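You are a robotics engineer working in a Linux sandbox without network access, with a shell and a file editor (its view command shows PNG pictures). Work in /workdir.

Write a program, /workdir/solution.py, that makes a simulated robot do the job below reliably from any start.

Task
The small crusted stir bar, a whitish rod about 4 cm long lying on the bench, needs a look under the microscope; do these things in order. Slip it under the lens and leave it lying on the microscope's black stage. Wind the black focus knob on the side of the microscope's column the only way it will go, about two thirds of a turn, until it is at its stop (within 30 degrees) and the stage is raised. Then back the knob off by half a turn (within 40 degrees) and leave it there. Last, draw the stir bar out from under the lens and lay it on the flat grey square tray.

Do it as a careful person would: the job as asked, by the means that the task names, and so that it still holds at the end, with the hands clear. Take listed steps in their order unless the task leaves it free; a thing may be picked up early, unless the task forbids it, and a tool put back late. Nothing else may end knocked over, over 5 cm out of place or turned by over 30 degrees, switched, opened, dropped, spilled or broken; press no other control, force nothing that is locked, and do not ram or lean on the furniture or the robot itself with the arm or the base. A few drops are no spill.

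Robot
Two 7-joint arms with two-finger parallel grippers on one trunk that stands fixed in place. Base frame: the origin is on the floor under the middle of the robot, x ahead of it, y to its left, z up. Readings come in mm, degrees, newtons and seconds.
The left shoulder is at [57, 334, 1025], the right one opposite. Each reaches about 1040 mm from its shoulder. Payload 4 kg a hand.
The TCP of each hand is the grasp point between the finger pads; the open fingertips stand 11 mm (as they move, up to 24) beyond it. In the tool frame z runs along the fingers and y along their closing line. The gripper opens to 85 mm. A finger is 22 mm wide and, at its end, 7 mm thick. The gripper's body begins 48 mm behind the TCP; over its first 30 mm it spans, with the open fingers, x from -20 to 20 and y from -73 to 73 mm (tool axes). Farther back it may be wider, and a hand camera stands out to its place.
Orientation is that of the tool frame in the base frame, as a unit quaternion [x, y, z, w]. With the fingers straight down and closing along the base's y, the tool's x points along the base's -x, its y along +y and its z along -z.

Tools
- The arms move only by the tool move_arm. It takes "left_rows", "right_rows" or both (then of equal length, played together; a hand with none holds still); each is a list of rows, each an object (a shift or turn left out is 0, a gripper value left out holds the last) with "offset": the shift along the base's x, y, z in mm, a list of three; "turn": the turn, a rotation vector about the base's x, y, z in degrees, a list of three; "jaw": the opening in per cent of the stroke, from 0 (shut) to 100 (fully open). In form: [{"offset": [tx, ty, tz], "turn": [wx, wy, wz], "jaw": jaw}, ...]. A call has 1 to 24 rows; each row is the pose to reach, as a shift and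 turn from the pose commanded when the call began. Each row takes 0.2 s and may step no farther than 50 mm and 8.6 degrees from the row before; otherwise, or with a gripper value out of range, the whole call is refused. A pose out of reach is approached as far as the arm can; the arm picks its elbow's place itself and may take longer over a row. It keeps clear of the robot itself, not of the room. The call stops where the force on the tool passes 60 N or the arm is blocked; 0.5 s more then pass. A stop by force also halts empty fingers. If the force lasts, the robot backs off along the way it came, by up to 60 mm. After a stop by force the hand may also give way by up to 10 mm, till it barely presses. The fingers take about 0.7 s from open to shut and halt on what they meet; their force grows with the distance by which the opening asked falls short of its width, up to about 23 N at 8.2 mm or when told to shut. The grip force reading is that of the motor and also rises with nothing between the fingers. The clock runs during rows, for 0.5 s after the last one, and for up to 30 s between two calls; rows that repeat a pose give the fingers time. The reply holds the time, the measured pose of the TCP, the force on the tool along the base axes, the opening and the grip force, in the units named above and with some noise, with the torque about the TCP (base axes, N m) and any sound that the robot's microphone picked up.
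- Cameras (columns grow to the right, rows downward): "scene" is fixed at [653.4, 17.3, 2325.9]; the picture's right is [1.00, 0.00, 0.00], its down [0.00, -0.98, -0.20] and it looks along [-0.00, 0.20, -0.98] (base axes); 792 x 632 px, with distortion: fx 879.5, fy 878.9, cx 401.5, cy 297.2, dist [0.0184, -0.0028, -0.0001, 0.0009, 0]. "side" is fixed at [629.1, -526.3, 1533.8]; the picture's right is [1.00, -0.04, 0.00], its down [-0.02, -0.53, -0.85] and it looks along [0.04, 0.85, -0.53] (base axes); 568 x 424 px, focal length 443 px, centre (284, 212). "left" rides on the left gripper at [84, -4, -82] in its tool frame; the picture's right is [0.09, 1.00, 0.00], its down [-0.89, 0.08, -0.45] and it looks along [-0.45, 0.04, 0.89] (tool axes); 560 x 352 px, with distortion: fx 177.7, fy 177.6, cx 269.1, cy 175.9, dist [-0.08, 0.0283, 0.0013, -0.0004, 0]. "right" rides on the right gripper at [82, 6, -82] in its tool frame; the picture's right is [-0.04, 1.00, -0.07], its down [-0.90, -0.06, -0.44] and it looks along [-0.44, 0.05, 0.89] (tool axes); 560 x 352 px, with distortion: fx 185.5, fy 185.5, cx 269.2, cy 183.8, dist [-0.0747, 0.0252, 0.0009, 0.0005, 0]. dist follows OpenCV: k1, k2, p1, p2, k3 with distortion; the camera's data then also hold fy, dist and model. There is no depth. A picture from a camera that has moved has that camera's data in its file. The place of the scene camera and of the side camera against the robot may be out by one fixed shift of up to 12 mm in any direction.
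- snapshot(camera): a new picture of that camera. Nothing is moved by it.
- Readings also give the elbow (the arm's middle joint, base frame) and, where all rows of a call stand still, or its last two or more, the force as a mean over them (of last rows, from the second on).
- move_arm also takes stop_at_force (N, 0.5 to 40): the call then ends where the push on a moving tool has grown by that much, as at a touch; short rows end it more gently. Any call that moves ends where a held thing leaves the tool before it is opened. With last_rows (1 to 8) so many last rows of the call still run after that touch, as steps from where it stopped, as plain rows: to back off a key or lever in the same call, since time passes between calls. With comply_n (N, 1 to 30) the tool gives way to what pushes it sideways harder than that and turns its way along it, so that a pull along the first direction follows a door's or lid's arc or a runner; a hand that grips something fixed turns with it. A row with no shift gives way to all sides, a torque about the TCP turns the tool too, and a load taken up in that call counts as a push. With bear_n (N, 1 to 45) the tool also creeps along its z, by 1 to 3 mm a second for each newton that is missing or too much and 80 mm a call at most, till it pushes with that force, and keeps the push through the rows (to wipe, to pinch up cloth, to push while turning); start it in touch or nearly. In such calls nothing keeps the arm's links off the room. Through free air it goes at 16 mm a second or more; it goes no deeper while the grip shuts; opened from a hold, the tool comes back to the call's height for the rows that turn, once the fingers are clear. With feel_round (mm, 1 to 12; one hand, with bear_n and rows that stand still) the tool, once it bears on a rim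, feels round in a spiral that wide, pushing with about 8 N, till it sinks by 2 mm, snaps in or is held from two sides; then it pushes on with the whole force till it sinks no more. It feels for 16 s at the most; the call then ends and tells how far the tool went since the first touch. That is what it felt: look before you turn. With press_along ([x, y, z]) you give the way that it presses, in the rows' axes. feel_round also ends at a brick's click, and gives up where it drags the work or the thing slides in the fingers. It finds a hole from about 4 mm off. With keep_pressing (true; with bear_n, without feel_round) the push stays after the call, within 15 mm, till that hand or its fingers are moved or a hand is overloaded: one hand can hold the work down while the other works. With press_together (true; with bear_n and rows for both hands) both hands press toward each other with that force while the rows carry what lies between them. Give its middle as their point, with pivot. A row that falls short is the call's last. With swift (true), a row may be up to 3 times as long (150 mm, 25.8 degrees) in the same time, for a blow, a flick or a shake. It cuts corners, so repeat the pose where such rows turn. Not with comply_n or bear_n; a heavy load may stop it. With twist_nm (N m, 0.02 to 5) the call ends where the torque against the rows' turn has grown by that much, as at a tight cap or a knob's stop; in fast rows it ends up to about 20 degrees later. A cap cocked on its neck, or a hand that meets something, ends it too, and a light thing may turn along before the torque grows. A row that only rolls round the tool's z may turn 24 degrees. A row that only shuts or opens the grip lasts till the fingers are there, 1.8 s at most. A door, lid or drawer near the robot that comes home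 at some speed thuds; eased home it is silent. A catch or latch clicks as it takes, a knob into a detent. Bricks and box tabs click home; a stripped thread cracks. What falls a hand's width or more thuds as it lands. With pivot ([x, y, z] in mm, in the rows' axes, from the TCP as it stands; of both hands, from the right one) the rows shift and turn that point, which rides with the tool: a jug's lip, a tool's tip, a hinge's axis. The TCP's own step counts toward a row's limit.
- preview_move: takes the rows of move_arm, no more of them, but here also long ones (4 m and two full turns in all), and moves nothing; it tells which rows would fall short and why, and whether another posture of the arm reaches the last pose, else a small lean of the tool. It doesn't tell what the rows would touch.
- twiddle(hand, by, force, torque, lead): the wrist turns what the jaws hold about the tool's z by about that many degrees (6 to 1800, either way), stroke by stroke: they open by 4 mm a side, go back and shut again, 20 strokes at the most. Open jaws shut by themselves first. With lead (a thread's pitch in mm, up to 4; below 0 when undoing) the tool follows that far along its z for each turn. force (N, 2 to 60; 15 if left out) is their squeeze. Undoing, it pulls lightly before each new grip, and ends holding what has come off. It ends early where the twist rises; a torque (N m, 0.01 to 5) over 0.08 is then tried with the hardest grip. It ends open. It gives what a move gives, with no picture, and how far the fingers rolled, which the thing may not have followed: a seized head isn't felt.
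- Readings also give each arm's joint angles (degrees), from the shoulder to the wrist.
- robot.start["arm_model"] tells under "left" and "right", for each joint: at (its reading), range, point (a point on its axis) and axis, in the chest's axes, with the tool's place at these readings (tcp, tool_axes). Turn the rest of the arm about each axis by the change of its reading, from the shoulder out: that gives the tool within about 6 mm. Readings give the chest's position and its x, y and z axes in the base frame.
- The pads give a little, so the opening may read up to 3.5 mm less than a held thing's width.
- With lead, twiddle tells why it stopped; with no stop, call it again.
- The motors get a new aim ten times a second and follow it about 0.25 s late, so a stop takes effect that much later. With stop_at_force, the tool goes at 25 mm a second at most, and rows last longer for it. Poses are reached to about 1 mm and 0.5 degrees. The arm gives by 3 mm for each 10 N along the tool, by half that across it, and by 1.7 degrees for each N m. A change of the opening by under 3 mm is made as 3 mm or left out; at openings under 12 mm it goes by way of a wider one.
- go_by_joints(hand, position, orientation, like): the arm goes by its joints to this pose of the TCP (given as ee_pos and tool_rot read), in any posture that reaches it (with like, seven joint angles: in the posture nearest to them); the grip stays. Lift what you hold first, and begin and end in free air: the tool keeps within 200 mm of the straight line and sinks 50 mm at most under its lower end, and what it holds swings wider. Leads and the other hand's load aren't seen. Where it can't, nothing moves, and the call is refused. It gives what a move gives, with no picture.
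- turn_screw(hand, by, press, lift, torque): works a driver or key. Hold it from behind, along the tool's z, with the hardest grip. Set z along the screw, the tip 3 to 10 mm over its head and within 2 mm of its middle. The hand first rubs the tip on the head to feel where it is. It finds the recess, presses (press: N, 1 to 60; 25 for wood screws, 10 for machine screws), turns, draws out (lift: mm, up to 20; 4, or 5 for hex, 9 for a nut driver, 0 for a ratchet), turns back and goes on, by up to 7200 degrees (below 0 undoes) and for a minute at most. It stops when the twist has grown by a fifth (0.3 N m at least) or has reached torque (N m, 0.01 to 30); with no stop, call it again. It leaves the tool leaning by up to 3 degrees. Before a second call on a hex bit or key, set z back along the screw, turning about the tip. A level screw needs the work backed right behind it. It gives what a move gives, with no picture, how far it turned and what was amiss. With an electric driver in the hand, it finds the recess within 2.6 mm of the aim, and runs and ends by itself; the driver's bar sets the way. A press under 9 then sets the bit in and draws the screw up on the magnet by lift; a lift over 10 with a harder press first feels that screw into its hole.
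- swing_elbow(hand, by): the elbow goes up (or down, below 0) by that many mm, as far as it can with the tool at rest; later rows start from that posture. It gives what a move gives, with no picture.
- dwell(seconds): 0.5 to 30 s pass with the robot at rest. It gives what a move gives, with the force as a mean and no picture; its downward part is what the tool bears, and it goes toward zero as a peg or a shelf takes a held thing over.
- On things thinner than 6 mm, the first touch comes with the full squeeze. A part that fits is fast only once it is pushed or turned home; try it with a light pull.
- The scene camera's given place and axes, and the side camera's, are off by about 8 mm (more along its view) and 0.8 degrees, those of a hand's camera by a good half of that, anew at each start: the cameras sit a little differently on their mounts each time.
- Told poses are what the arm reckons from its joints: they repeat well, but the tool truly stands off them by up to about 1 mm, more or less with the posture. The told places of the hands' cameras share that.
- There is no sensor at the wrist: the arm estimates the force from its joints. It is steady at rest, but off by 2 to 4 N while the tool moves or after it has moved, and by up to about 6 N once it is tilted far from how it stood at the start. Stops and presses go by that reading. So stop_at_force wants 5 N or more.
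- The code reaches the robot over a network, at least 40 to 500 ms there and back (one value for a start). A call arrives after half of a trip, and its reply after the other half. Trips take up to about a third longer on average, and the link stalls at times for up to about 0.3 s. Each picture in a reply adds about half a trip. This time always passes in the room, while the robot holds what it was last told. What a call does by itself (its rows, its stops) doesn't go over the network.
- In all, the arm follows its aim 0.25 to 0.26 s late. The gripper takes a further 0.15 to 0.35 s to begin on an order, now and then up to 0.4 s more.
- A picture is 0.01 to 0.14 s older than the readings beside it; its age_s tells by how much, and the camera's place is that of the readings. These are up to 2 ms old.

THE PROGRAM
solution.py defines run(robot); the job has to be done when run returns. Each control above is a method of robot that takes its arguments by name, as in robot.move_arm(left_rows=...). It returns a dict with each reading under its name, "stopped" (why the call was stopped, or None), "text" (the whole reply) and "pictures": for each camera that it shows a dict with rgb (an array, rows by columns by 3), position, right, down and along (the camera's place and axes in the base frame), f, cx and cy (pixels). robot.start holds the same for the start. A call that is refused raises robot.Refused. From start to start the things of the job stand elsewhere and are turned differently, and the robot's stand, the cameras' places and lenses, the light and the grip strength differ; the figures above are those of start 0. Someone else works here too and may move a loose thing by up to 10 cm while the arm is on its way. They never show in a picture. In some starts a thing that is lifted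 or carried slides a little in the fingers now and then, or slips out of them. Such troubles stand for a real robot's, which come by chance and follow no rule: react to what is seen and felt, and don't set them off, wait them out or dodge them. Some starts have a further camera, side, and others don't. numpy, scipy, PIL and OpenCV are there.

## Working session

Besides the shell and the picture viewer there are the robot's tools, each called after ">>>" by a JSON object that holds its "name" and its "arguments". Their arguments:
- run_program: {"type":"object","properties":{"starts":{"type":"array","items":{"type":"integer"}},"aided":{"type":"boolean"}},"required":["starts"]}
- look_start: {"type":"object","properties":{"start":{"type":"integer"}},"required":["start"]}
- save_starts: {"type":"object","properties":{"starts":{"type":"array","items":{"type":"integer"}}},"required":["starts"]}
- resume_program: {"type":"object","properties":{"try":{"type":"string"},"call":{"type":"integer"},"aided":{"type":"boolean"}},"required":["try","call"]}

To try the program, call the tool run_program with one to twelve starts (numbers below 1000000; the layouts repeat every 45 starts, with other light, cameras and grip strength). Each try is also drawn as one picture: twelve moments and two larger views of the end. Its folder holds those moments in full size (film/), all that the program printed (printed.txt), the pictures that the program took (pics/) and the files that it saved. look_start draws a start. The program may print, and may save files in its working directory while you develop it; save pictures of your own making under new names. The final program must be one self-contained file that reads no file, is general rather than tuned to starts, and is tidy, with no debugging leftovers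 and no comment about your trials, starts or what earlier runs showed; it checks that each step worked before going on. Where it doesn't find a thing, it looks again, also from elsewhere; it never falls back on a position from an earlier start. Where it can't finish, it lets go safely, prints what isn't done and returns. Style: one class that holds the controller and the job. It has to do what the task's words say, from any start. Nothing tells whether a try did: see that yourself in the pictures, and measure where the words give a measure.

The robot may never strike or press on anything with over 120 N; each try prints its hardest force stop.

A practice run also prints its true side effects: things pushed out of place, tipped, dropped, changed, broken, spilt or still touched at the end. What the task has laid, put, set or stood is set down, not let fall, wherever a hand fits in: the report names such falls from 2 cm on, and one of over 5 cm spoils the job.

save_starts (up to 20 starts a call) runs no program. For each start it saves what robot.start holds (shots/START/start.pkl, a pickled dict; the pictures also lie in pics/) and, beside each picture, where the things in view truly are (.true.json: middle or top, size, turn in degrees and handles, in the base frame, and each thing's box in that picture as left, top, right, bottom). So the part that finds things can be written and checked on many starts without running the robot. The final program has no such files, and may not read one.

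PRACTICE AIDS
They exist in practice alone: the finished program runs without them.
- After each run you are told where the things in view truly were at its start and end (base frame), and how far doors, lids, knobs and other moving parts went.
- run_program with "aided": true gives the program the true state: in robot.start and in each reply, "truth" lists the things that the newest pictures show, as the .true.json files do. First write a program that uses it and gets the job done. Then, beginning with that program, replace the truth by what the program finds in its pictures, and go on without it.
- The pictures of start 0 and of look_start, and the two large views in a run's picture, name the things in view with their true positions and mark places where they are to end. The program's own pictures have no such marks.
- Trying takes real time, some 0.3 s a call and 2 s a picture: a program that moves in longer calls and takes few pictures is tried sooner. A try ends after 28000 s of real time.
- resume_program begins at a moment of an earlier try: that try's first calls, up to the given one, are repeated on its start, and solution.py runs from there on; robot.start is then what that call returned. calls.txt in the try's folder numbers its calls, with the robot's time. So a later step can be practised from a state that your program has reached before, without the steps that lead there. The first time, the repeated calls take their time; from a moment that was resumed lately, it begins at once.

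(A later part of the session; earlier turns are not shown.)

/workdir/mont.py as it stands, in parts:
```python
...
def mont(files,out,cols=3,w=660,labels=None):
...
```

```bash
cd /workdir && ls && cat main.py
```

```text
a1.py
devlib.py
e1.py
e2.py
fit0.py
geo.py
grip.py
main.py
mont.py
my
ortho.py
pics
runs
shots
show.py
solution.py
start0
t1.py
tab.py
v2.py
"""Lay a stir bar under a microscope's lens, work the focus knob, and put the bar on a tray.

Lengths are in mm and angles in degrees. The microscope's own frame has its origin on the
lowered stage right under the lens, x to its right (the knob's side), y to its back, z up.
"""
import functools
import itertools

import cv2
import numpy as np
from scipy.ndimage import binary_fill_holes, gaussian_filter1d, map_coordinates
from scipy.optimize import least_squares
from scipy.spatial import ConvexHull
from scipy.spatial.transform import Rotation

HANDS = ("left", "right")
UP = np.array([0.0, 0.0, 1.0])


# ---------------------------------------------------------------- geometry

def turn_about(axis, angle):
    return Rotation.from_rotvec(np.multiply(axis, angle), degrees=True).as_matrix()


def turn_vector(matrix):
    return Rotation.from_matrix(matrix).as_rotvec(degrees=True)


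def direction(heading):
    return np.array([np.cos(np.radians(heading)), np.sin(np.radians(heading)), 0.0])


def heading_of(vector):
    return float(np.degrees(np.arctan2(vector[1], vector[0])))


def wrap(angle, period=360.0):
    return (angle + period / 2) % period - period / 2


def attitude(heading, tilt):
    """Tool axes with the fingers along heading, tilt below level, and the camera on top."""
    c, s, _ = direction(tilt)
    return turn_about(UP, heading) @ np.array([[s, 0, c], [0, -1, 0], [c, 0, -s]])


def box(xs, ys, zs):
    return np.array(list(itertools.product(xs, ys, zs)), float)


def prism(half_x, outline):
    return np.array([[x, y, z] for x in (-half_x, half_x) for y, z in outline], float)


def cylinder(axis, ends, centre, radius, sides=10):
    ring = np.array([direction(360 * k / sides)[:2] for k in range(sides)]) * radius + centre
    return np.vstack([np.insert(ring, axis, end, 1) for end in ends])


def faces(corners):
    """The planes that bound a convex body, as rows of outward normal and offset."""
    return np.unique(ConvexHull(corners).equations.round(5), axis=0)


def gap(points, bodies):
    """A lower bound of the distance from the points to the nearest of these convex bodies."""
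    return min(float((body[:, :3] @ points.T + body[:, 3:]).max(0).min()) for body in bodies)


def grid(half, step):
    """Level offsets of the cells of a square map; its columns run along x, its rows along y."""
    x, y = np.meshgrid(*[np.arange(-half, half + step / 2, step)] * 2)
    return np.dstack([x, y, np.zeros_like(x)])


# ---------------------------------------------------------------- the shapes of things

def on_panel(xs, ups, heights=(0.0,)):
    """Points of the microscope's sloping front panel."""
    c, s, _ = direction(28.4)
    return box(xs, ups, heights) @ np.array([[1, 0, 0], [0, c, s], [0, -s, c]]) + [0, -104, -94.9]


STAGE_HEIGHT, STAGE_TRAVEL = 130.0, 4.0
BLUE_KEY, RED_SWITCH = np.array([-68, -106.5, -91.0]), np.array([72, -107, -91.0])
KNOB = np.array([58.0, 103.1, 20.0])
KNOB_FACE, KNOB_WIDTH, KNOB_RANGE = 60.5, 48.0, 240.0
BAR_LENGTH, BAR_WIDTH = 38.0, 8.0
TRAY_SIDE, TRAY_HEIGHT = 120.0, 4.0

MICROSCOPE = {name: faces(corners) for name, corners in {
    "base": prism(95, [(-127, -130), (-127, -107), (-67, -75), (145, -75), (145, -130)]),
    "keys": on_panel((-82, 82), (-16, 16), (0, 10)),
    "stage": box((-70, 70), (-58, 72), (-12, 0)),
    "column": box((-36, 36), (72, 136), (-75, 200)),
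    "head": box((-33, 33), (-28, 100), (140, 200)),
    "screen": box((-112, 112), (5, 55), (190, 330)),
    "turret": cylinder(2, (100, 140), (0, 10), 33),
    "objectives": box((-45, 45), (12, 55), (62, 105)),
    "lens": np.vstack([cylinder(2, (36,), (0, 0), 8), cylinder(2, (100,), (0, 0), 12)]),
    "stem": cylinder(0, (36, 50), KNOB[1:], 12),
    "knob": cylinder(0, (51, 61), KNOB[1:], 24),
}.items()}
RAISED_STAGE = faces(box((-70, 70), (-58, 72), (-12, STAGE_TRAVEL)))

# Convex parts with a clear outline: their corners, and 1 if darker than the surround, else -1.
OUTLINES = {
    "panel": (on_panel((-88.4, 88.4), (-20.3, 39.8)), 1),
    "display": (on_panel((-40.3, 40.3), (-12.7, 12.0)), -1),
    "stage": (box((-69.1, 69.1), (-57.8, 72.1), (-11.1, 0)), 1),
    "lamp": (cylinder(2, (-74.5, -57.5), (0, 0), 23.3, 24), 1),
    "knob": (cylinder(0, (51.7, 59.5), KNOB[1:], 22.9, 32), 1),
}


def fingertip(opening):
    """How far the fingertips stand beyond the TCP at this opening."""
    return np.sqrt(57.5 ** 2 - (opening / 2 - 5.7) ** 2) - 33.0


def hand_parts(opening):
    """The fingers, gripper, cameras and wrist as convex bodies in the tool frame."""
    y, z = opening / 2, fingertip(opening)
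    finger = [
        prism(11, [(y, z), (y + 7.5, z), (y + 8, z - 38), (y, z - 38)]),
        prism(8, [(y + 7, z - 1), (y + 14, z - 12), (y + 15, z - 38), (y + 7, z - 38)]),
        prism(14, [(y + 1, z - 38), (y + 15, z - 37), (y + 31, z - 46), (y + 31, z - 56), (y + 1, z - 50)]),
        prism(20, [(y + 1, z - 41), (y + 12, z - 40), (y + 14, z - 49), (20, -82), (6, -78)]),
        prism(14, [(y + 20, z - 48), (y + 31, z - 48), (61 + y / 6, -63 - 0.6 * y), (30, -92)]),
    ]
    return finger + [part * [1, -1, 1] for part in finger] + [
        np.vstack([box((-20, 20), (-22, 22), (-62,)), cylinder(2, (-145, -88), (0, 0), 41)]),
        box((-55, -30), (-20, 20), (-124, -80)),
        box((30, 100), (-26, 26), (-112, -78)),
        box((30, 92), (-48, 48), (-165, -128)),
        cylinder(2, (-350, -145), (0, 0), 47),
    ]


@functools.lru_cache(maxsize=None)
def hand_points(opening):
    """Points all over the hand's surface, densest on the fingers."""
    clouds = []
    for part in hand_parts(opening):
        spacing = 3.0 if part[:, 2].max() > -45 else 9.0
        points = []
        for triangle in part[ConvexHull(part).simplices]:
            n = int(np.linalg.norm(triangle - np.roll(triangle, 1, 0), axis=1).max() / spacing) + 1
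            shares = [(i, j, n - i - j) for i in range(n + 1) for j in range(n + 1 - i)]
            points.append(np.array(shares) / n @ triangle)
        points = np.vstack([part] + points)
        clouds.append(points[np.unique((points / spacing).round(), axis=0, return_index=True)[1]])
    return np.vstack(clouds)


# ---------------------------------------------------------------- cameras and pictures

def camera_pose(view, error=None):
    """A view's true place and axes, given the error of its camera's mount (shift and turn)."""
    error = view["mount"] if error is None else error
    axes = np.array([view["right"], view["down"], view["along"]], float).T
    return view["position"] + axes @ error[:3], axes @ turn_about(error[3:], 1.0)


def distort(view, x, y):
    k1, k2, p1, p2, k3 = view.get("dist", np.zeros(5))
    r2 = x * x + y * y
    limited = np.minimum(r2, 6.0)
    gain = np.maximum(1 + limited * (k1 + limited * (k2 + limited * k3)), 0.6)
    return (x * gain + 2 * p1 * x * y + p2 * (r2 + 2 * x * x),
            y * gain + 2 * p2 * x * y + p1 * (r2 + 2 * y * y))


def project(view, points, error=None):
    """The pixels at which points of the base frame show."""
    eye, axes = camera_pose(view, error)
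    local = (points - eye) @ axes
    depth = np.maximum(local[..., 2], 0.2 * np.hypot(local[..., 0], local[..., 1]) + 1e-6)
    x, y = distort(view, local[..., 0] / depth, local[..., 1] / depth)
    return np.stack([view["cx"] + view["f"] * x, view["cy"] + view.get("fy", view["f"]) * y], -1) - 0.5


def sight_line(view, pixel):
    """The direction in the base frame in which a pixel looks."""
    goal = (np.add(pixel, 0.5) - [view["cx"], view["cy"]]) / [view["f"], view.get("fy", view["f"])]
    guess = goal.copy()
    for _ in range(40):
        guess += 0.5 * (goal - distort(view, *guess))
    return camera_pose(view)[1] @ np.append(guess, 1.0)


def sample(image, pixels):
    return map_coordinates(image, [pixels[..., 1], pixels[..., 0]], order=1)


def flatten(view, points):
    """The colours that a view shows at a grid of points, and which of them it sees."""
    pixels = project(view, points).clip(-9999, 9999).astype(np.float32)
    colour = cv2.remap(view["colour"], pixels, None, cv2.INTER_LINEAR, borderMode=cv2.BORDER_REPLICATE)
    return colour, cv2.remap(view["clear"], pixels, None, cv2.INTER_NEAREST) > 0


def neutral_colours(rgb):
    """The picture without its colour cast; most of the room is grey."""
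    soft = cv2.blur(rgb.astype(np.float32), (5, 5))[::3, ::3].reshape(-1, 3) + 1
    soft = soft[soft.mean(1) >= np.percentile(soft.mean(1), 25)]
    return rgb.astype(np.float32) / np.median(soft / soft.mean(1, keepdims=True), axis=0)


def best_matches(image, step, headings, rate, count):
    """Slide a pattern over a square map at several headings; gives (score, offset, heading)s.

    rate gets a function mean(x, y, length, width), the map's mean over a patch of the pattern.
    """
    size, middle = image.shape[::-1], (len(image) - 1) / 2
    best, which = np.zeros(image.shape, np.float32), np.zeros(image.shape)
    for heading in headings:
        warp = cv2.getRotationMatrix2D((middle, middle), float(heading), 1.0)
        turned = cv2.warpAffine(image, warp, size, borderMode=cv2.BORDER_REPLICATE)

        def mean(x, y, length, width):
            patch = cv2.blur(turned, (int(length / step) | 1, int(width / step) | 1))
            return np.roll(patch, (-round(y / step), -round(x / step)), (0, 1))

        score = cv2.warpAffine(rate(mean), warp, size, flags=cv2.INTER_LINEAR | cv2.WARP_INVERSE_MAP)
        which[score > best] = heading
        best = np.maximum(best, score)
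    matches = []
    for _ in range(count):
        _, score, _, cell = cv2.minMaxLoc(best)
        matches.append((score, np.append(np.subtract(cell, middle) * step, 0), which[cell[::-1]]))
        cv2.circle(best, cell, int(20 / step), 0, -1)
    return matches


def outline_samples(view, corners, eye, axes):
    """Points a few pixels apart on a convex part's outline, and the outline's direction there."""
    local = (corners - eye) @ axes
    if local[:, 2].min() < 20:
        return np.empty((0, 3)), np.empty((0, 3))
    flat = view["f"] * local[:, :2] / local[:, 2:]
    ring = cv2.convexHull(flat.astype(np.float32), returnPoints=False).ravel()
    points, ways = [], []
    for a, b in zip(ring, np.roll(ring, -1)):
        n = int(np.clip(np.linalg.norm(flat[b] - flat[a]) / 3 - 1, 1, 24))
        way = corners[b] - corners[a]
        points += [corners[a] + way * (k + 1) / (n + 1) for k in range(n)]
        ways += [way / np.linalg.norm(way)] * n
    return np.array(points), np.array(ways)


def hidden_by(body, eye, points, margin=2.0):
    """Which points lie behind or inside a convex body, seen from eye."""
    slope = (points - eye) @ body[:, :3].T + 1e-9
    cut = (margin - body[:, :3] @ eye - body[:, 3]) / slope
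    enter, leave = np.where(slope < 0, cut, 0).max(1), np.where(slope > 0, cut, 1).min(1)
    return enter < leave


def nearest_edges(view, points, ways, polarity, reach):
    """Search across an expected outline for the picture's edge: pixels, normals, and which exist."""
    pixels = project(view, points)
    along = project(view, points + 0.1 * ways) - pixels
    normals = along[:, ::-1] * [1, -1] * polarity / (np.linalg.norm(along, axis=1, keepdims=True) + 1e-12)
    steps = np.arange(-reach - 2, reach + 2.1, 0.25)
    profile = sample(view["grey"], pixels[:, None] + steps[:, None] * normals[:, None])
    rise = 4 * gaussian_filter1d(profile, 2.5, axis=1, order=1)
    peak = rise[:, 8:-8].argmax(1) + 8
    before, top, after = (rise[np.arange(len(peak)), peak + k] for k in (-1, 0, 1))
    shift = steps[peak] + 0.125 * (before - after) / np.minimum(before - 2 * top + after, -1e-6)
    return pixels + shift[:, None] * normals, normals, top >= np.maximum(np.maximum(before, after), 5.0)


# ---------------------------------------------------------------- finding things

def microscope_edges(view, pose, reach):
    """Model points, the edge pixels found for them, their normals, and how many were sought."""
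    origin, frame = pose[:3], turn_about(UP, pose[3])
    eye, axes = camera_pose(view)
    eye, axes = (eye - origin) @ frame, frame.T @ axes
    found, sought = [], 0
    for name, (corners, polarity) in OUTLINES.items():
        points, ways = outline_samples(view, corners, eye, axes)
        shown = sample(view["clear"], project(view, points @ frame.T + origin)) > 0.99
        for other in MICROSCOPE.keys() - {name, "base", "keys"}:
            shown &= ~hidden_by(MICROSCOPE[other], eye, eye + 0.97 * (points - eye))
        points, ways = points[shown], ways[shown]
        pixels, normals, real = nearest_edges(view, points @ frame.T + origin, ways @ frame.T, polarity, reach)
        found.append((points[real], pixels[real], normals[real]))
        sought += len(points)
    return [np.vstack(column) for column in zip(*found)] + [sought]


def finger_edges(view, reach):
    """The same for the inner edges of the open, empty pads in a hand's own picture."""
    if view.get("opening", 0) < 55:
        return np.empty((0, 3)), np.empty((0, 2)), np.empty((0, 2))
    (tcp, axes), y, z = view["tool"], view["opening"] / 2 + PAD[1], fingertip(view["opening"]) + PAD[2]
    points, ways = [], []
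    for side in (-1, 1):
        points += [(x, side * y, z) for x in np.linspace(-7, 7, 8)]
        points += [(-11 + PAD[0], side * y, z - back) for back in np.linspace(5, 30, 8)]
        ways += [(-side, 0, 0)] * 8 + [(0, 0, -side)] * 8
    points = np.array(points) @ axes.T + tcp
    pixels, normals, real = nearest_edges(view, points, np.array(ways) @ axes.T, -1, reach)
    return points[real], pixels[real], normals[real]


PAD = [0.0, 0.0, 0.0]


def fit_microscope(views, pose, trust, reaches):
    """Fit the microscope's pose (x, y, z, yaw) and the cameras' mount errors to these views.

    trust is how far the given pose may be out. Gives the pose and the share of its outline found.
    """
    mounts = {view["camera"]: view["mount"] for view in views}
    spread = np.concatenate([trust, np.tile([4, 4, 6, 0.6, 0.6, 0.6], len(mounts)), np.full(3 * len(views), 0.3)])
    state = np.concatenate([np.zeros(4), *mounts.values(), np.zeros(3 * len(views))])

    def split(state):
        errors = dict(zip(mounts, state[4:4 + 6 * len(mounts)].reshape(-1, 6)))
        return pose + state[:4], errors, state[4 + 6 * len(mounts):].reshape(-1, 3)

    def misses(state):
        trial, errors, wobbles = split(state)
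        frame, parts = turn_about(UP, trial[3]), []
        for view, wobble, body, pads in zip(views, wobbles, bodies, fingers):
            points = np.vstack([body[0] @ frame.T + trial[:3] + wobble, pads[0]])
            miss = project(view, points, errors[view["camera"]]) - np.vstack([body[1], pads[1]])
            parts.append((miss * np.vstack([body[2], pads[2]])).sum(1))
        return np.concatenate(parts)

    def costs(state, scale):
        miss = misses(state)
        return np.append(np.sign(miss) * scale * np.sqrt(np.log1p((miss / scale) ** 2)), 0.6 * state / spread)

    for reach in reaches:
        bodies = [microscope_edges(view, split(state)[0], reach) for view in views]
        fingers = [finger_edges(view, 1.5 * reach) for view in views]
        state = least_squares(costs, state, args=(max(0.3, reach / 5),), x_scale=spread, max_nfev=12).x
        for camera, error in split(state)[1].items():
            mounts[camera][:] = error
    sought = sum(body[3] + len(pads[0]) for body, pads in zip(bodies, fingers))
    return split(state)[0], np.sum(np.abs(misses(state)) < 0.8) / max(sought, 60)


def guess_microscope(view):
    """A rough pose of the microscope from its blue key and red switch, or None."""
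    red, green, blue = cv2.GaussianBlur(view["colour"], (0, 0), 0.8).transpose(2, 0, 1)
    eye, rays = camera_pose(view)[0], []
    for mask in ((blue > 1.5 * red + 10) & (blue > 1.15 * green), red > 1.5 * np.maximum(green, blue) + 10):
        mask = cv2.morphologyEx(mask.astype(np.uint8), cv2.MORPH_CLOSE, np.ones((3, 3)))
        _, _, stats, centres = cv2.connectedComponentsWithStats(mask)
        lines = [sight_line(view, centre) for centre, area in zip(centres[1:], stats[1:, 4]) if 8 < area < 1500]
        rays.append([line / -line[2] for line in lines if line[2] < -0.1])
    light = np.vstack([on_panel(range(-30, 31, 6), (-5, 5)), box(range(-80, 81, 16), (-62,), (-75,))])
    dark = np.vstack([on_panel((-49, 51), range(-12, 19, 6)), box(range(-80, 81, 16), (-150,), (-130,)),
                      box(range(-50, 51, 10), (-48,), (0,))])
    pattern, shade = np.vstack([light, dark]), np.repeat([1.0, 0.0], [len(light), len(dark)])
    best, pose = 0.4, None
    for to_key, to_switch in itertools.product(*rays):
        drop = np.linalg.norm(RED_SWITCH - BLUE_KEY) / (np.linalg.norm(to_switch - to_key) + 1e-9)
        yaw = heading_of(to_switch - to_key)
        origin = eye + drop * to_key - turn_about(UP, yaw) @ BLUE_KEY
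        if 800 < origin[2] < 1150:
            greys = sample(view["grey"], project(view, pattern @ turn_about(UP, yaw).T + origin))
            match = np.mean((greys - greys.mean()) * shade) / (greys.std() * shade.std() + 1)
            if match > best:
                best, pose = match, np.append(origin, yaw)
    return pose


def find_bench_edge(view, foot):
    """The bench's front edge, between the robot and the microscope's foot: (inward, offset)."""
    best, edge = 0.04, None
    for heading in heading_of(foot) + np.arange(-45, 45, 0.5):
        inward, along = direction(heading), direction(heading + 90)
        offsets = np.arange(250, foot @ inward - 150, 3.0)
        points = foot + np.arange(-450, 451, 15)[:, None, None] * along + (offsets - foot @ inward)[:, None] * inward
        pixels = project(view, points)
        level, seen = np.log(sample(view["grey"], pixels) + 5), sample(view["clear"], pixels) > 0.99
        step = ((level[:, :-4] - level[:, 4:]).clip(-0.3, 0.3) * (seen[:, :-4] & seen[:, 4:])).mean(0)
        if step.size and step.max() > best:
            best, edge = step.max(), (inward, offsets[step.argmax() + 2])
    return edge


def crust_map(view, points, step):
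    """How much lighter or browner than its surround each cell of a map is; also how much browner."""
    colour, seen = flatten(view, points)
    ground = cv2.medianBlur(colour.clip(0, 255).astype(np.uint8), int(31 / step) | 1).astype(np.float32)
    excess = (colour - ground) / (0.5 * ground.mean(2, keepdims=True) + 30)
    plain = seen & (np.ptp(ground, axis=2) < 0.35 * ground.max(2) + 6) | seen & (ground.argmin(2) == 1) & (
        ground[..., 2] > 0.8 * ground[..., 0])
    brown = (excess[..., 0] - excess[..., 2]) * plain
    return (excess[..., 0].clip(0) * plain + 1.5 * brown.clip(0)).clip(0, 0.9), brown


def find_bars(view, centre, half, step):
    """Rods like the stir bar at the height of centre, best first, as (score, middle, heading)."""
    def rate(mean):
        inside = np.min([mean(x, 0, 11, 5) for x in (-12, 0, 12)], axis=0)
        around = [mean(x, y, 20, 4) for x in (-10, 10) for y in (-11, 11)] + [mean(x, 0, 5, 7) for x in (-27, 27)]
        return inside - 1.3 * np.max(around, axis=0)

    crust, _ = crust_map(view, centre + grid(half, step), step)
    cells, bars = grid(40, 0.5), []
    for score, offset, heading in best_matches(crust, step, range(0, 180, 10), rate, 8):
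        if score < 0.1:
            break
        crust, brown = crust_map(view, centre + offset + cells, 0.5)
        middle = np.zeros(3)
        for _ in range(3):
            x, y, _ = np.abs((cells - middle) @ turn_about(UP, heading)).transpose(2, 0, 1)
            level = np.median(crust[(x < 15) & (y < 2.5)])
            weight = (crust - 0.3 * level).clip(0, 0.3 * level) * (x < 25) * (y < 8) + 1e-9
            middle = np.average(cells.reshape(-1, 3), axis=0, weights=weight.ravel())
            spreads, axes = np.linalg.eigh(np.cov(cells.reshape(-1, 3)[:, :2].T, aweights=weight.ravel()))
            heading = heading_of(axes[:, 1])
        width, length = np.sqrt(12 * spreads.clip(0))
        tint = np.average(brown, weights=weight)
        if 30 < length < 49 and 5 < width < 15 and tint > 0.06:
            bars.append((score + min(tint, 0.3), centre + offset + middle, heading))
    return sorted(bars, key=lambda bar: -bar[0])


def find_trays(view, centre, half, step):
    """Plain grey squares like the tray at the height of centre, as (score, middle, heading)."""
    def rate(mean):
        inner, outer = TRAY_SIDE / 2 - 8, TRAY_SIDE / 2 + 8
        steps = [mean(side * inner, at, 7, 50) - mean(side * outer, at, 7, 50) for side in (-1, 1) for at in (-27, 27)]
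        steps += [mean(at, side * inner, 50, 7) - mean(at, side * outer, 50, 7) for side in (-1, 1) for at in (-27, 27)]
        steps = np.sort(steps, axis=0)
        return np.maximum(steps[1:5].mean(0), -steps[3:7].mean(0))

    cells = grid(half, step)
    level = np.log(flatten(view, centre + cells)[0].mean(2) + 5)
    trays = []
    for score, offset, heading in best_matches(level, step, range(0, 90, 5), rate, 25):
        colour, seen = flatten(view, centre + offset + grid(46, 2) @ turn_about(UP, heading).T)
        colour = cv2.blur(colour, (3, 3)).reshape(-1, 3) + 5
        shade = np.median(colour, axis=0)
        low, high = np.percentile(colour.mean(1), (8, 88))
        if score > 0.07 and seen.mean() > 0.7 and np.ptp(shade) < 0.18 * shade.max() and high < 1.3 * low:
            trays.append((score, centre + offset, heading))
    return trays


def find_clutter(view, points):
    """Which cells of a map of the bench hold something coloured or white, and which are seen."""
    colour, seen = flatten(view, points)
    colour = cv2.blur(colour, (3, 3))
    grey = colour.mean(2)
    bench = np.percentile(grey[seen], 30) if seen.any() else 255.0
    return (np.ptp(colour, axis=2) > 0.2 * colour.max(2) + 6) | (grey > 2.1 * bench), seen


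def read_pointer(view, origin, frame):
    """The angle of the white line on the knob's face, rising as the knob is wound, or None."""
    angles = np.arange(0, 360, 2.0)
    ways = np.array([[0, -c, s] for c, s, _ in map(direction, angles)])[:, None]
    line = [KNOB_FACE, *KNOB[1:]] + np.arange(8, 19.0)[:, None] * ways
    left, middle, right = (
        sample(view["grey"], project(view, (line + aside * np.cross(ways, [1, 0, 0])) @ frame.T + origin))
        for aside in (-3.5, 0, 3.5))
    ridge = gaussian_filter1d(np.median(middle - np.maximum(left, right), axis=1).clip(0), 1.5, mode="wrap")
    return float(angles[ridge.argmax()]) if ridge.max() > 5 else None
```

```bash
cd /workdir && cat devlib.py e2.py t1.py tab.py geo.py show.py mont.py
```

```text
import numpy as np, pickle, cv2
from scipy.spatial.transform import Rotation as Rot
np.set_printoptions(precision=1,suppress=True,linewidth=200)
def rz(a): return Rot.from_euler('z',a,degrees=True).as_matrix()
def aim(az,t,roll=0):
    t=np.radians(t)
    R=np.array([[-np.sin(t),0,np.cos(t)],[0,1,0],[-np.cos(t),0,-np.sin(t)]])
    return rz(az)@R@rz(roll)
class Dev:
    def __init__(s,robot):
        s.r=robot; s.last=robot.start; s.n=0; s.log=[]
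        s.cmd={h:s.pose(h) for h in('left','right')}
        s.truth={}
        s.upd(robot.start)
    def upd(s,rep):
        if 'left_ee_pos' in rep: s.last=rep
        tr=rep.get('truth')
        if tr:
            if isinstance(tr,dict): tr=tr.get('things',[])
            for t in tr: s.truth[t['name']]=t
        return rep
    def pose(s,h):
        return np.array(s.last[h+'_ee_pos'],float),Rot.from_quat(s.last[h+'_tool_rot']).as_matrix()
    def frame(s):
        g=s.truth['microscope stage'];k=s.truth['microscope focus knob']
        a=(g['yaw']+2*np.degrees(np.arctan2(-k['axis'][1],-k['axis'][0])))/3
        return np.array(g['top'],float),a
    def go(s,h,p,R=None,jaw=None,step=40,ang=8,hold=0,**kw):
        p0,R0=s.cmd[h]; R=R0 if R is None else R; p=np.array(p,float)
        w=Rot.from_matrix(R@R0.T).as_rotvec(degrees=True)
        n=int(max(1,np.ceil(np.linalg.norm(p-p0)/step),np.ceil(np.linalg.norm(w)/ang)))
        i=0
        while i<n:
            m=min(24-hold,n-i)
            rows=[dict(offset=((p-p0)*k/n).tolist(),turn=(w*k/n).tolist()) for k in range(1,m+1)]
            rows+= [dict(rows[-1]) for _ in range(hold)]
            if jaw is not None:
                for r in rows: r['jaw']=jaw
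            rep=s.upd(s.r.move_arm(**{h+'_rows':rows},**kw)); i+=m
            if rep['stopped']:
                print('STOP',rep['stopped']); s.cmd[h]=s.pose(h); s.show(h); return rep
        s.cmd[h]=(p,R)
        q,Q=s.pose(h)
        e=np.linalg.norm(q-p);ea=np.degrees(Rot.from_matrix(Q@R.T).magnitude())
        if e>3 or ea>1.5: print('OFF',q-p,ea,rep['text'][-400:])
        return rep
    def show(s,h,tag=''):
        r=s.last; print(tag,'t',r['t'],r[h+'_ee_pos'],'F',r[h+'_contact_force'],'T',r[h+'_ft_torque'],'w',r[h+'_gripper_width'],r[h+'_grip_force'],'q',r[h+'_joint angles'])
    def snap(s,cam,tag=''):
        rep=s.upd(s.r.snapshot(camera=cam))
        d=dict(rep); d['tag']=tag; d['cam']=cam; d['state']={k:v for k,v in s.last.items() if k not in('pictures','text')}
        s.log.append(d); return rep
    def save(s):
        pickle.dump(dict(log=s.log,truth=s.truth,start=s.r.start),open('log.pkl','wb'))
def tip(w): return 11+np.sqrt(57.5**2-(w/2-5.7)**2)-44
SH={'left':np.array([60,330,1025.]),'right':np.array([60,-330,1025.])}
def radial(h,p): d=np.array(p)-SH[h]; return np.degrees(np.arctan2(d[1],d[0]))
class Dev2(Dev):
    def go(s,h,p,R=None,**kw):
        s.cmd[h]=s.pose(h); return super().go(h,p,R,**kw)
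    def jaw(s,h,w):
        return s.upd(s.r.move_arm(**{h+'_rows':[dict(jaw=w/.85)]}))
    def joints(s,h,p,R,like):
        r=s.upd(s.r.go_by_joints(hand=h,position=list(map(float,p)),orientation=Rot.from_matrix(R).as_quat().tolist(),like=list(map(float,like)))); s.show(h,'joints'); return r
def run(robot):
    d=Dev2(robot); O,a=d.frame(); M=rz(a); az=a+90
    W=lambda *p:O+M@np.array(p,float); Z=np.array([0,0,1.])
    try:
        h='left'; bt=d.truth['crusted stir bar']; b=np.array(bt['centre']); b[2]=O[2]-130
        ra=radial(h,b); y=(bt['yaw']-ra+90)%180-90+ra
        p=d.pose(h)[0]; r0=radial(h,p)
        p=SH[h]+rz(ra)@[480,0,110]
        d.joints(h,p,aim(ra,50,180),[-ra,10,0,100,0,30,0])
        R=aim(y,28,180); corner=np.array([-11,0,24.3]); u=rz(y)[:,0]
        g=b-5*u-R@corner
        d.go(h,g+Z*60,R); d.snap(h,'over'); d.go(h,g+Z*6,R,jaw=30); d.show(h,'pre'); d.snap(h,'pre')
        r=d.go(h,g-Z*4,R,step=.8,stop_at_force=6); print(r['text']); print('touch',d.pose(h)[0]-g)
        d.go(h,d.pose(h)[0]+Z*1.0,R); d.show(h,'up'); print('up',d.pose(h)[0]-g)
        d.jaw(h,0); d.show(h,'grip'); d.snap(h,'grip'); d.snap('side','grip')
        d.go(h,g+Z*60,R); d.show(h,'lift'); d.snap(h,'lift')
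        ya=radial(h,O); R=aim(ya,28,180); u=rz(ya)[:,0]; g=O-5*u-R@corner
        d.go(h,d.pose(h)[0]+[-100,0,100]); d.go(h,g-u*120+Z*8,R); d.show(h,'front'); d.snap(h,'front')
        d.go(h,g+Z*4,R,step=15); d.show(h,'in'); d.snap(h,'in'); d.snap('side','in')
        r=d.go(h,g-Z*4,R,step=.8,stop_at_force=6); print('touch',d.pose(h)[0]-g)
        d.go(h,d.pose(h)[0]+Z*.7,R); d.show(h,'up')
        d.jaw(h,26); d.show(h,'open'); d.snap(h,'open')
        d.go(h,g-u*35+Z*5,R,step=10); d.snap(h,'back'); print(d.truth['crusted stir bar'])
        d.go(h,g-u*200+Z*40,R); d.snap(h,'back2'); print(d.truth['crusted stir bar'])
        h='right'; K=W(58,103.1,20); th=40
        def kp(psi,back=0):
            R=M@Rot.from_euler('x',-psi,degrees=True).as_matrix()@aim(180-th,0,-90)
            return K-R@np.array([-6,0,tip(46)-6+back]),R
        p,R=kp(0,120); print('x axis',M.T@R[:,0]); ra=radial(h,p)
        d.joints(h,SH[h]+rz(ra)@[560,0,110],aim(ra,30,-90),[ra,10,0,100,0,10,-90])
        d.go(h,p,R); d.show(h,'k0'); d.snap(h,'k120')
        d.go(h,*kp(0,40),jaw=58/.85); d.show(h,'k1'); d.snap(h,'k40')
        d.go(h,*kp(0),step=8); d.show(h,'k2'); d.snap(h,'k0'); d.snap('side','k0')
        for i in range(3):
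            d.go(h,*kp(-16),ang=5); d.show(h,'low')
            d.jaw(h,0); d.show(h,'shut')
            d.go(h,*kp(0),ang=4); d.show(h,'mid')
            d.go(h,*kp(16),ang=4); d.show(h,'high'); d.snap(h,'high'); print(d.truth['microscope focus knob']['now'])
            d.jaw(h,55)
        d.go(h,*kp(0),ang=5);d.go(h,*kp(0,60),step=10); d.snap(h,'out')
    finally: d.save()
import sys,time
from main import *
from geo import load,truth
np.set_printoptions(precision=1,suppress=True,linewidth=200)
def mk(p,cam):
    v=dict(p);v['camera']=cam;v['mount']=np.zeros(6);v['colour']=neutral_colours(p['rgb']);v['grey']=v['colour'].mean(2)
    c=np.zeros(v['grey'].shape,np.float32);c[3:-3,3:-3]=1;v['clear']=c;return v
if __name__=='__main__':
  cam=sys.argv[1];ims=[]
  for s in range(int(sys.argv[2]),int(sys.argv[3])):
    t0=time.time();st=load(s);t=truth(s);v=mk(st['pictures'][cam],cam)
    T=np.append(t['microscope stage']['top'],t['microscope stage']['yaw'])
    g=guess_microscope(v)
    if g is None: print(s,'none');continue
    p,q=fit_microscope([v],g,[60,60,60,8],(5,3,2,2))
    foot=p[:3]-[0,0,130];e=find_bench_edge(v,foot)
    c=foot+turn_about(UP,p[3])@[0,-250,0]
    B=find_bars(v,c+[0,0,4],600,2);B=[b for b in B if e is None or b[1]@e[0]>e[1]-10]
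    Tr=find_trays(v,c+[0,0,5],600,3);Tr=[b for b in Tr if e is None or b[1]@e[0]>e[1]+30]
    tb=t['crusted stir bar'];tt=t['slide tray'];tt=np.array(tt.get('top',tt.get('centre')))
    print(s,(p-T).round().astype(int),'%.2f'%q,'edge',e and (round(heading_of(e[0])-p[3]),round(foot@e[0]-e[1])),'B',[(round(float(b[0]),2),int(np.linalg.norm((b[1]-tb['centre'])[:2]))) for b in B[:3]],'T',[(round(b[0],2),int(np.linalg.norm((b[1]-tt)[:2]))) for b in Tr[:3]],'%.1fs'%(time.time()-t0))
import json,glob,pickle,os,sys
def truth(s):
    th={}
    for f in sorted(glob.glob(f'/workdir/shots/{s}/pics/*.true.json')):
        for t in json.load(open(f))['things']: th[t['name']]=t
    return th
if __name__=='__main__':
  for s in sorted(int(x) for x in os.listdir('shots')):
    th=truth(s)
    st=pickle.load(open(f'shots/{s}/start.pkl','rb'))
    b=th.get('crusted stir bar'); g=th.get('microscope stage'); k=th.get('microscope focus knob'); t=th.get('slide tray')
    print(s,'B',b and (b['centre'],b['size'],b['yaw'],b['foot_top_z'][0]),'S',g and (g['top'],g['size'],g['yaw']),'K',k and (k['centre'],k['axis'][:2],k['now'],k['shut_open']),'T',t and (t.get('top',t.get('centre')),t['size'],t['yaw']))
import numpy as np,cv2,pickle,json
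from tab import truth
def load(s): return pickle.load(open(f'/workdir/shots/{s}/start.pkl','rb'))
def proj(c,P):
    P=np.asarray(P,float); d=P-np.array(c['position'])
    x=d@np.array(c['right']);y=d@np.array(c['down']);z=d@np.array(c['along'])
    x=x/z;y=y/z
    if 'dist' in c:
        k1,k2,p1,p2,k3=c['dist'];r=x*x+y*y;g=1+k1*r+k2*r*r+k3*r**3
        x,y=x*g+2*p1*x*y+p2*(r+2*x*x),y*g+p1*(r+2*y*y)+2*p2*x*y
    return np.stack([c['cx']+c['f']*x,c['cy']+c.get('fy',c['f'])*y],-1)
def ray(c,uv):
    uv=np.asarray(uv,float)
    xd=(uv[...,0]-c['cx'])/c['f'];yd=(uv[...,1]-c['cy'])/c.get('fy',c['f'])
    x,y=xd.copy(),yd.copy()
    if 'dist' in c:
        k1,k2,p1,p2,k3=c['dist']
        for _ in range(30):
            r=x*x+y*y;g=1+k1*r+k2*r*r+k3*r**3
            x,y=(xd-2*p1*x*y-p2*(r+2*x*x))/g,(yd-p1*(r+2*y*y)-2*p2*x*y)/g
    d=x[...,None]*np.array(c['right'])+y[...,None]*np.array(c['down'])+np.array(c['along'])
    return d/np.linalg.norm(d,axis=-1,keepdims=True)
import sys,pickle,numpy as np,cv2
from mont import mont
def show(run,tags=None,out='my/v.png',cols=2,w=840,flip=True,gamma=0.7):
    L=pickle.load(open(f'{run}/log.pkl','rb'))['log'];ims=[];lab=[]
    for i,e in enumerate(L):
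        if tags is not None and i not in tags and e['tag'] not in tags: continue
        c=list(e['pictures'].values())[0];im=c['rgb'][...,::-1]
        if flip and e['cam'] in('left','right'): im=im[::-1,::-1]
        ims.append((255*(im/255.)**gamma).astype(np.uint8).copy());lab.append(f"{i} {e['tag']}")
    mont(ims,out,cols,w,lab)
import cv2,numpy as np,sys
def mont(files,out,cols=3,w=660,labels=None):
    ims=[]
    for i,f in enumerate(files):
        im=cv2.imread(f) if isinstance(f,str) else f
        s=w/im.shape[1]
        im=cv2.resize(im,None,fx=s,fy=s,interpolation=cv2.INTER_AREA if s<1 else cv2.INTER_CUBIC)
        cv2.putText(im,str(labels[i]) if labels else str(i),(5,20),0,0.7,(0,255,255),2)
        ims.append(im)
    h=max(i.shape[0] for i in ims)
    rows=(len(ims)+cols-1)//cols
    M=np.zeros((rows*h,cols*w,3),np.uint8)
    for i,im in enumerate(ims):
        M[i//cols*h:i//cols*h+im.shape[0],i%cols*w:i%cols*w+min(w,im.shape[1])]=im[:,:w]
    cv2.imwrite(out,M)
```

```bash
cd /workdir && python3 -c "
from mont import mont
mont([f'shots/{s}/pics/000_scene.png' for s in (16,17,33,40,52,54)],'my/v.png',3,660,[16,17,33,40,52,54])
"; ls shots/16/pics; nproc
```

```text
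000_left.json
000_left.png
000_left.true.json
000_right.json
000_right.png
000_right.true.json
000_scene.json
000_scene.png
000_scene.true.json
000_side.json
000_side.png
000_side.true.json
2
```

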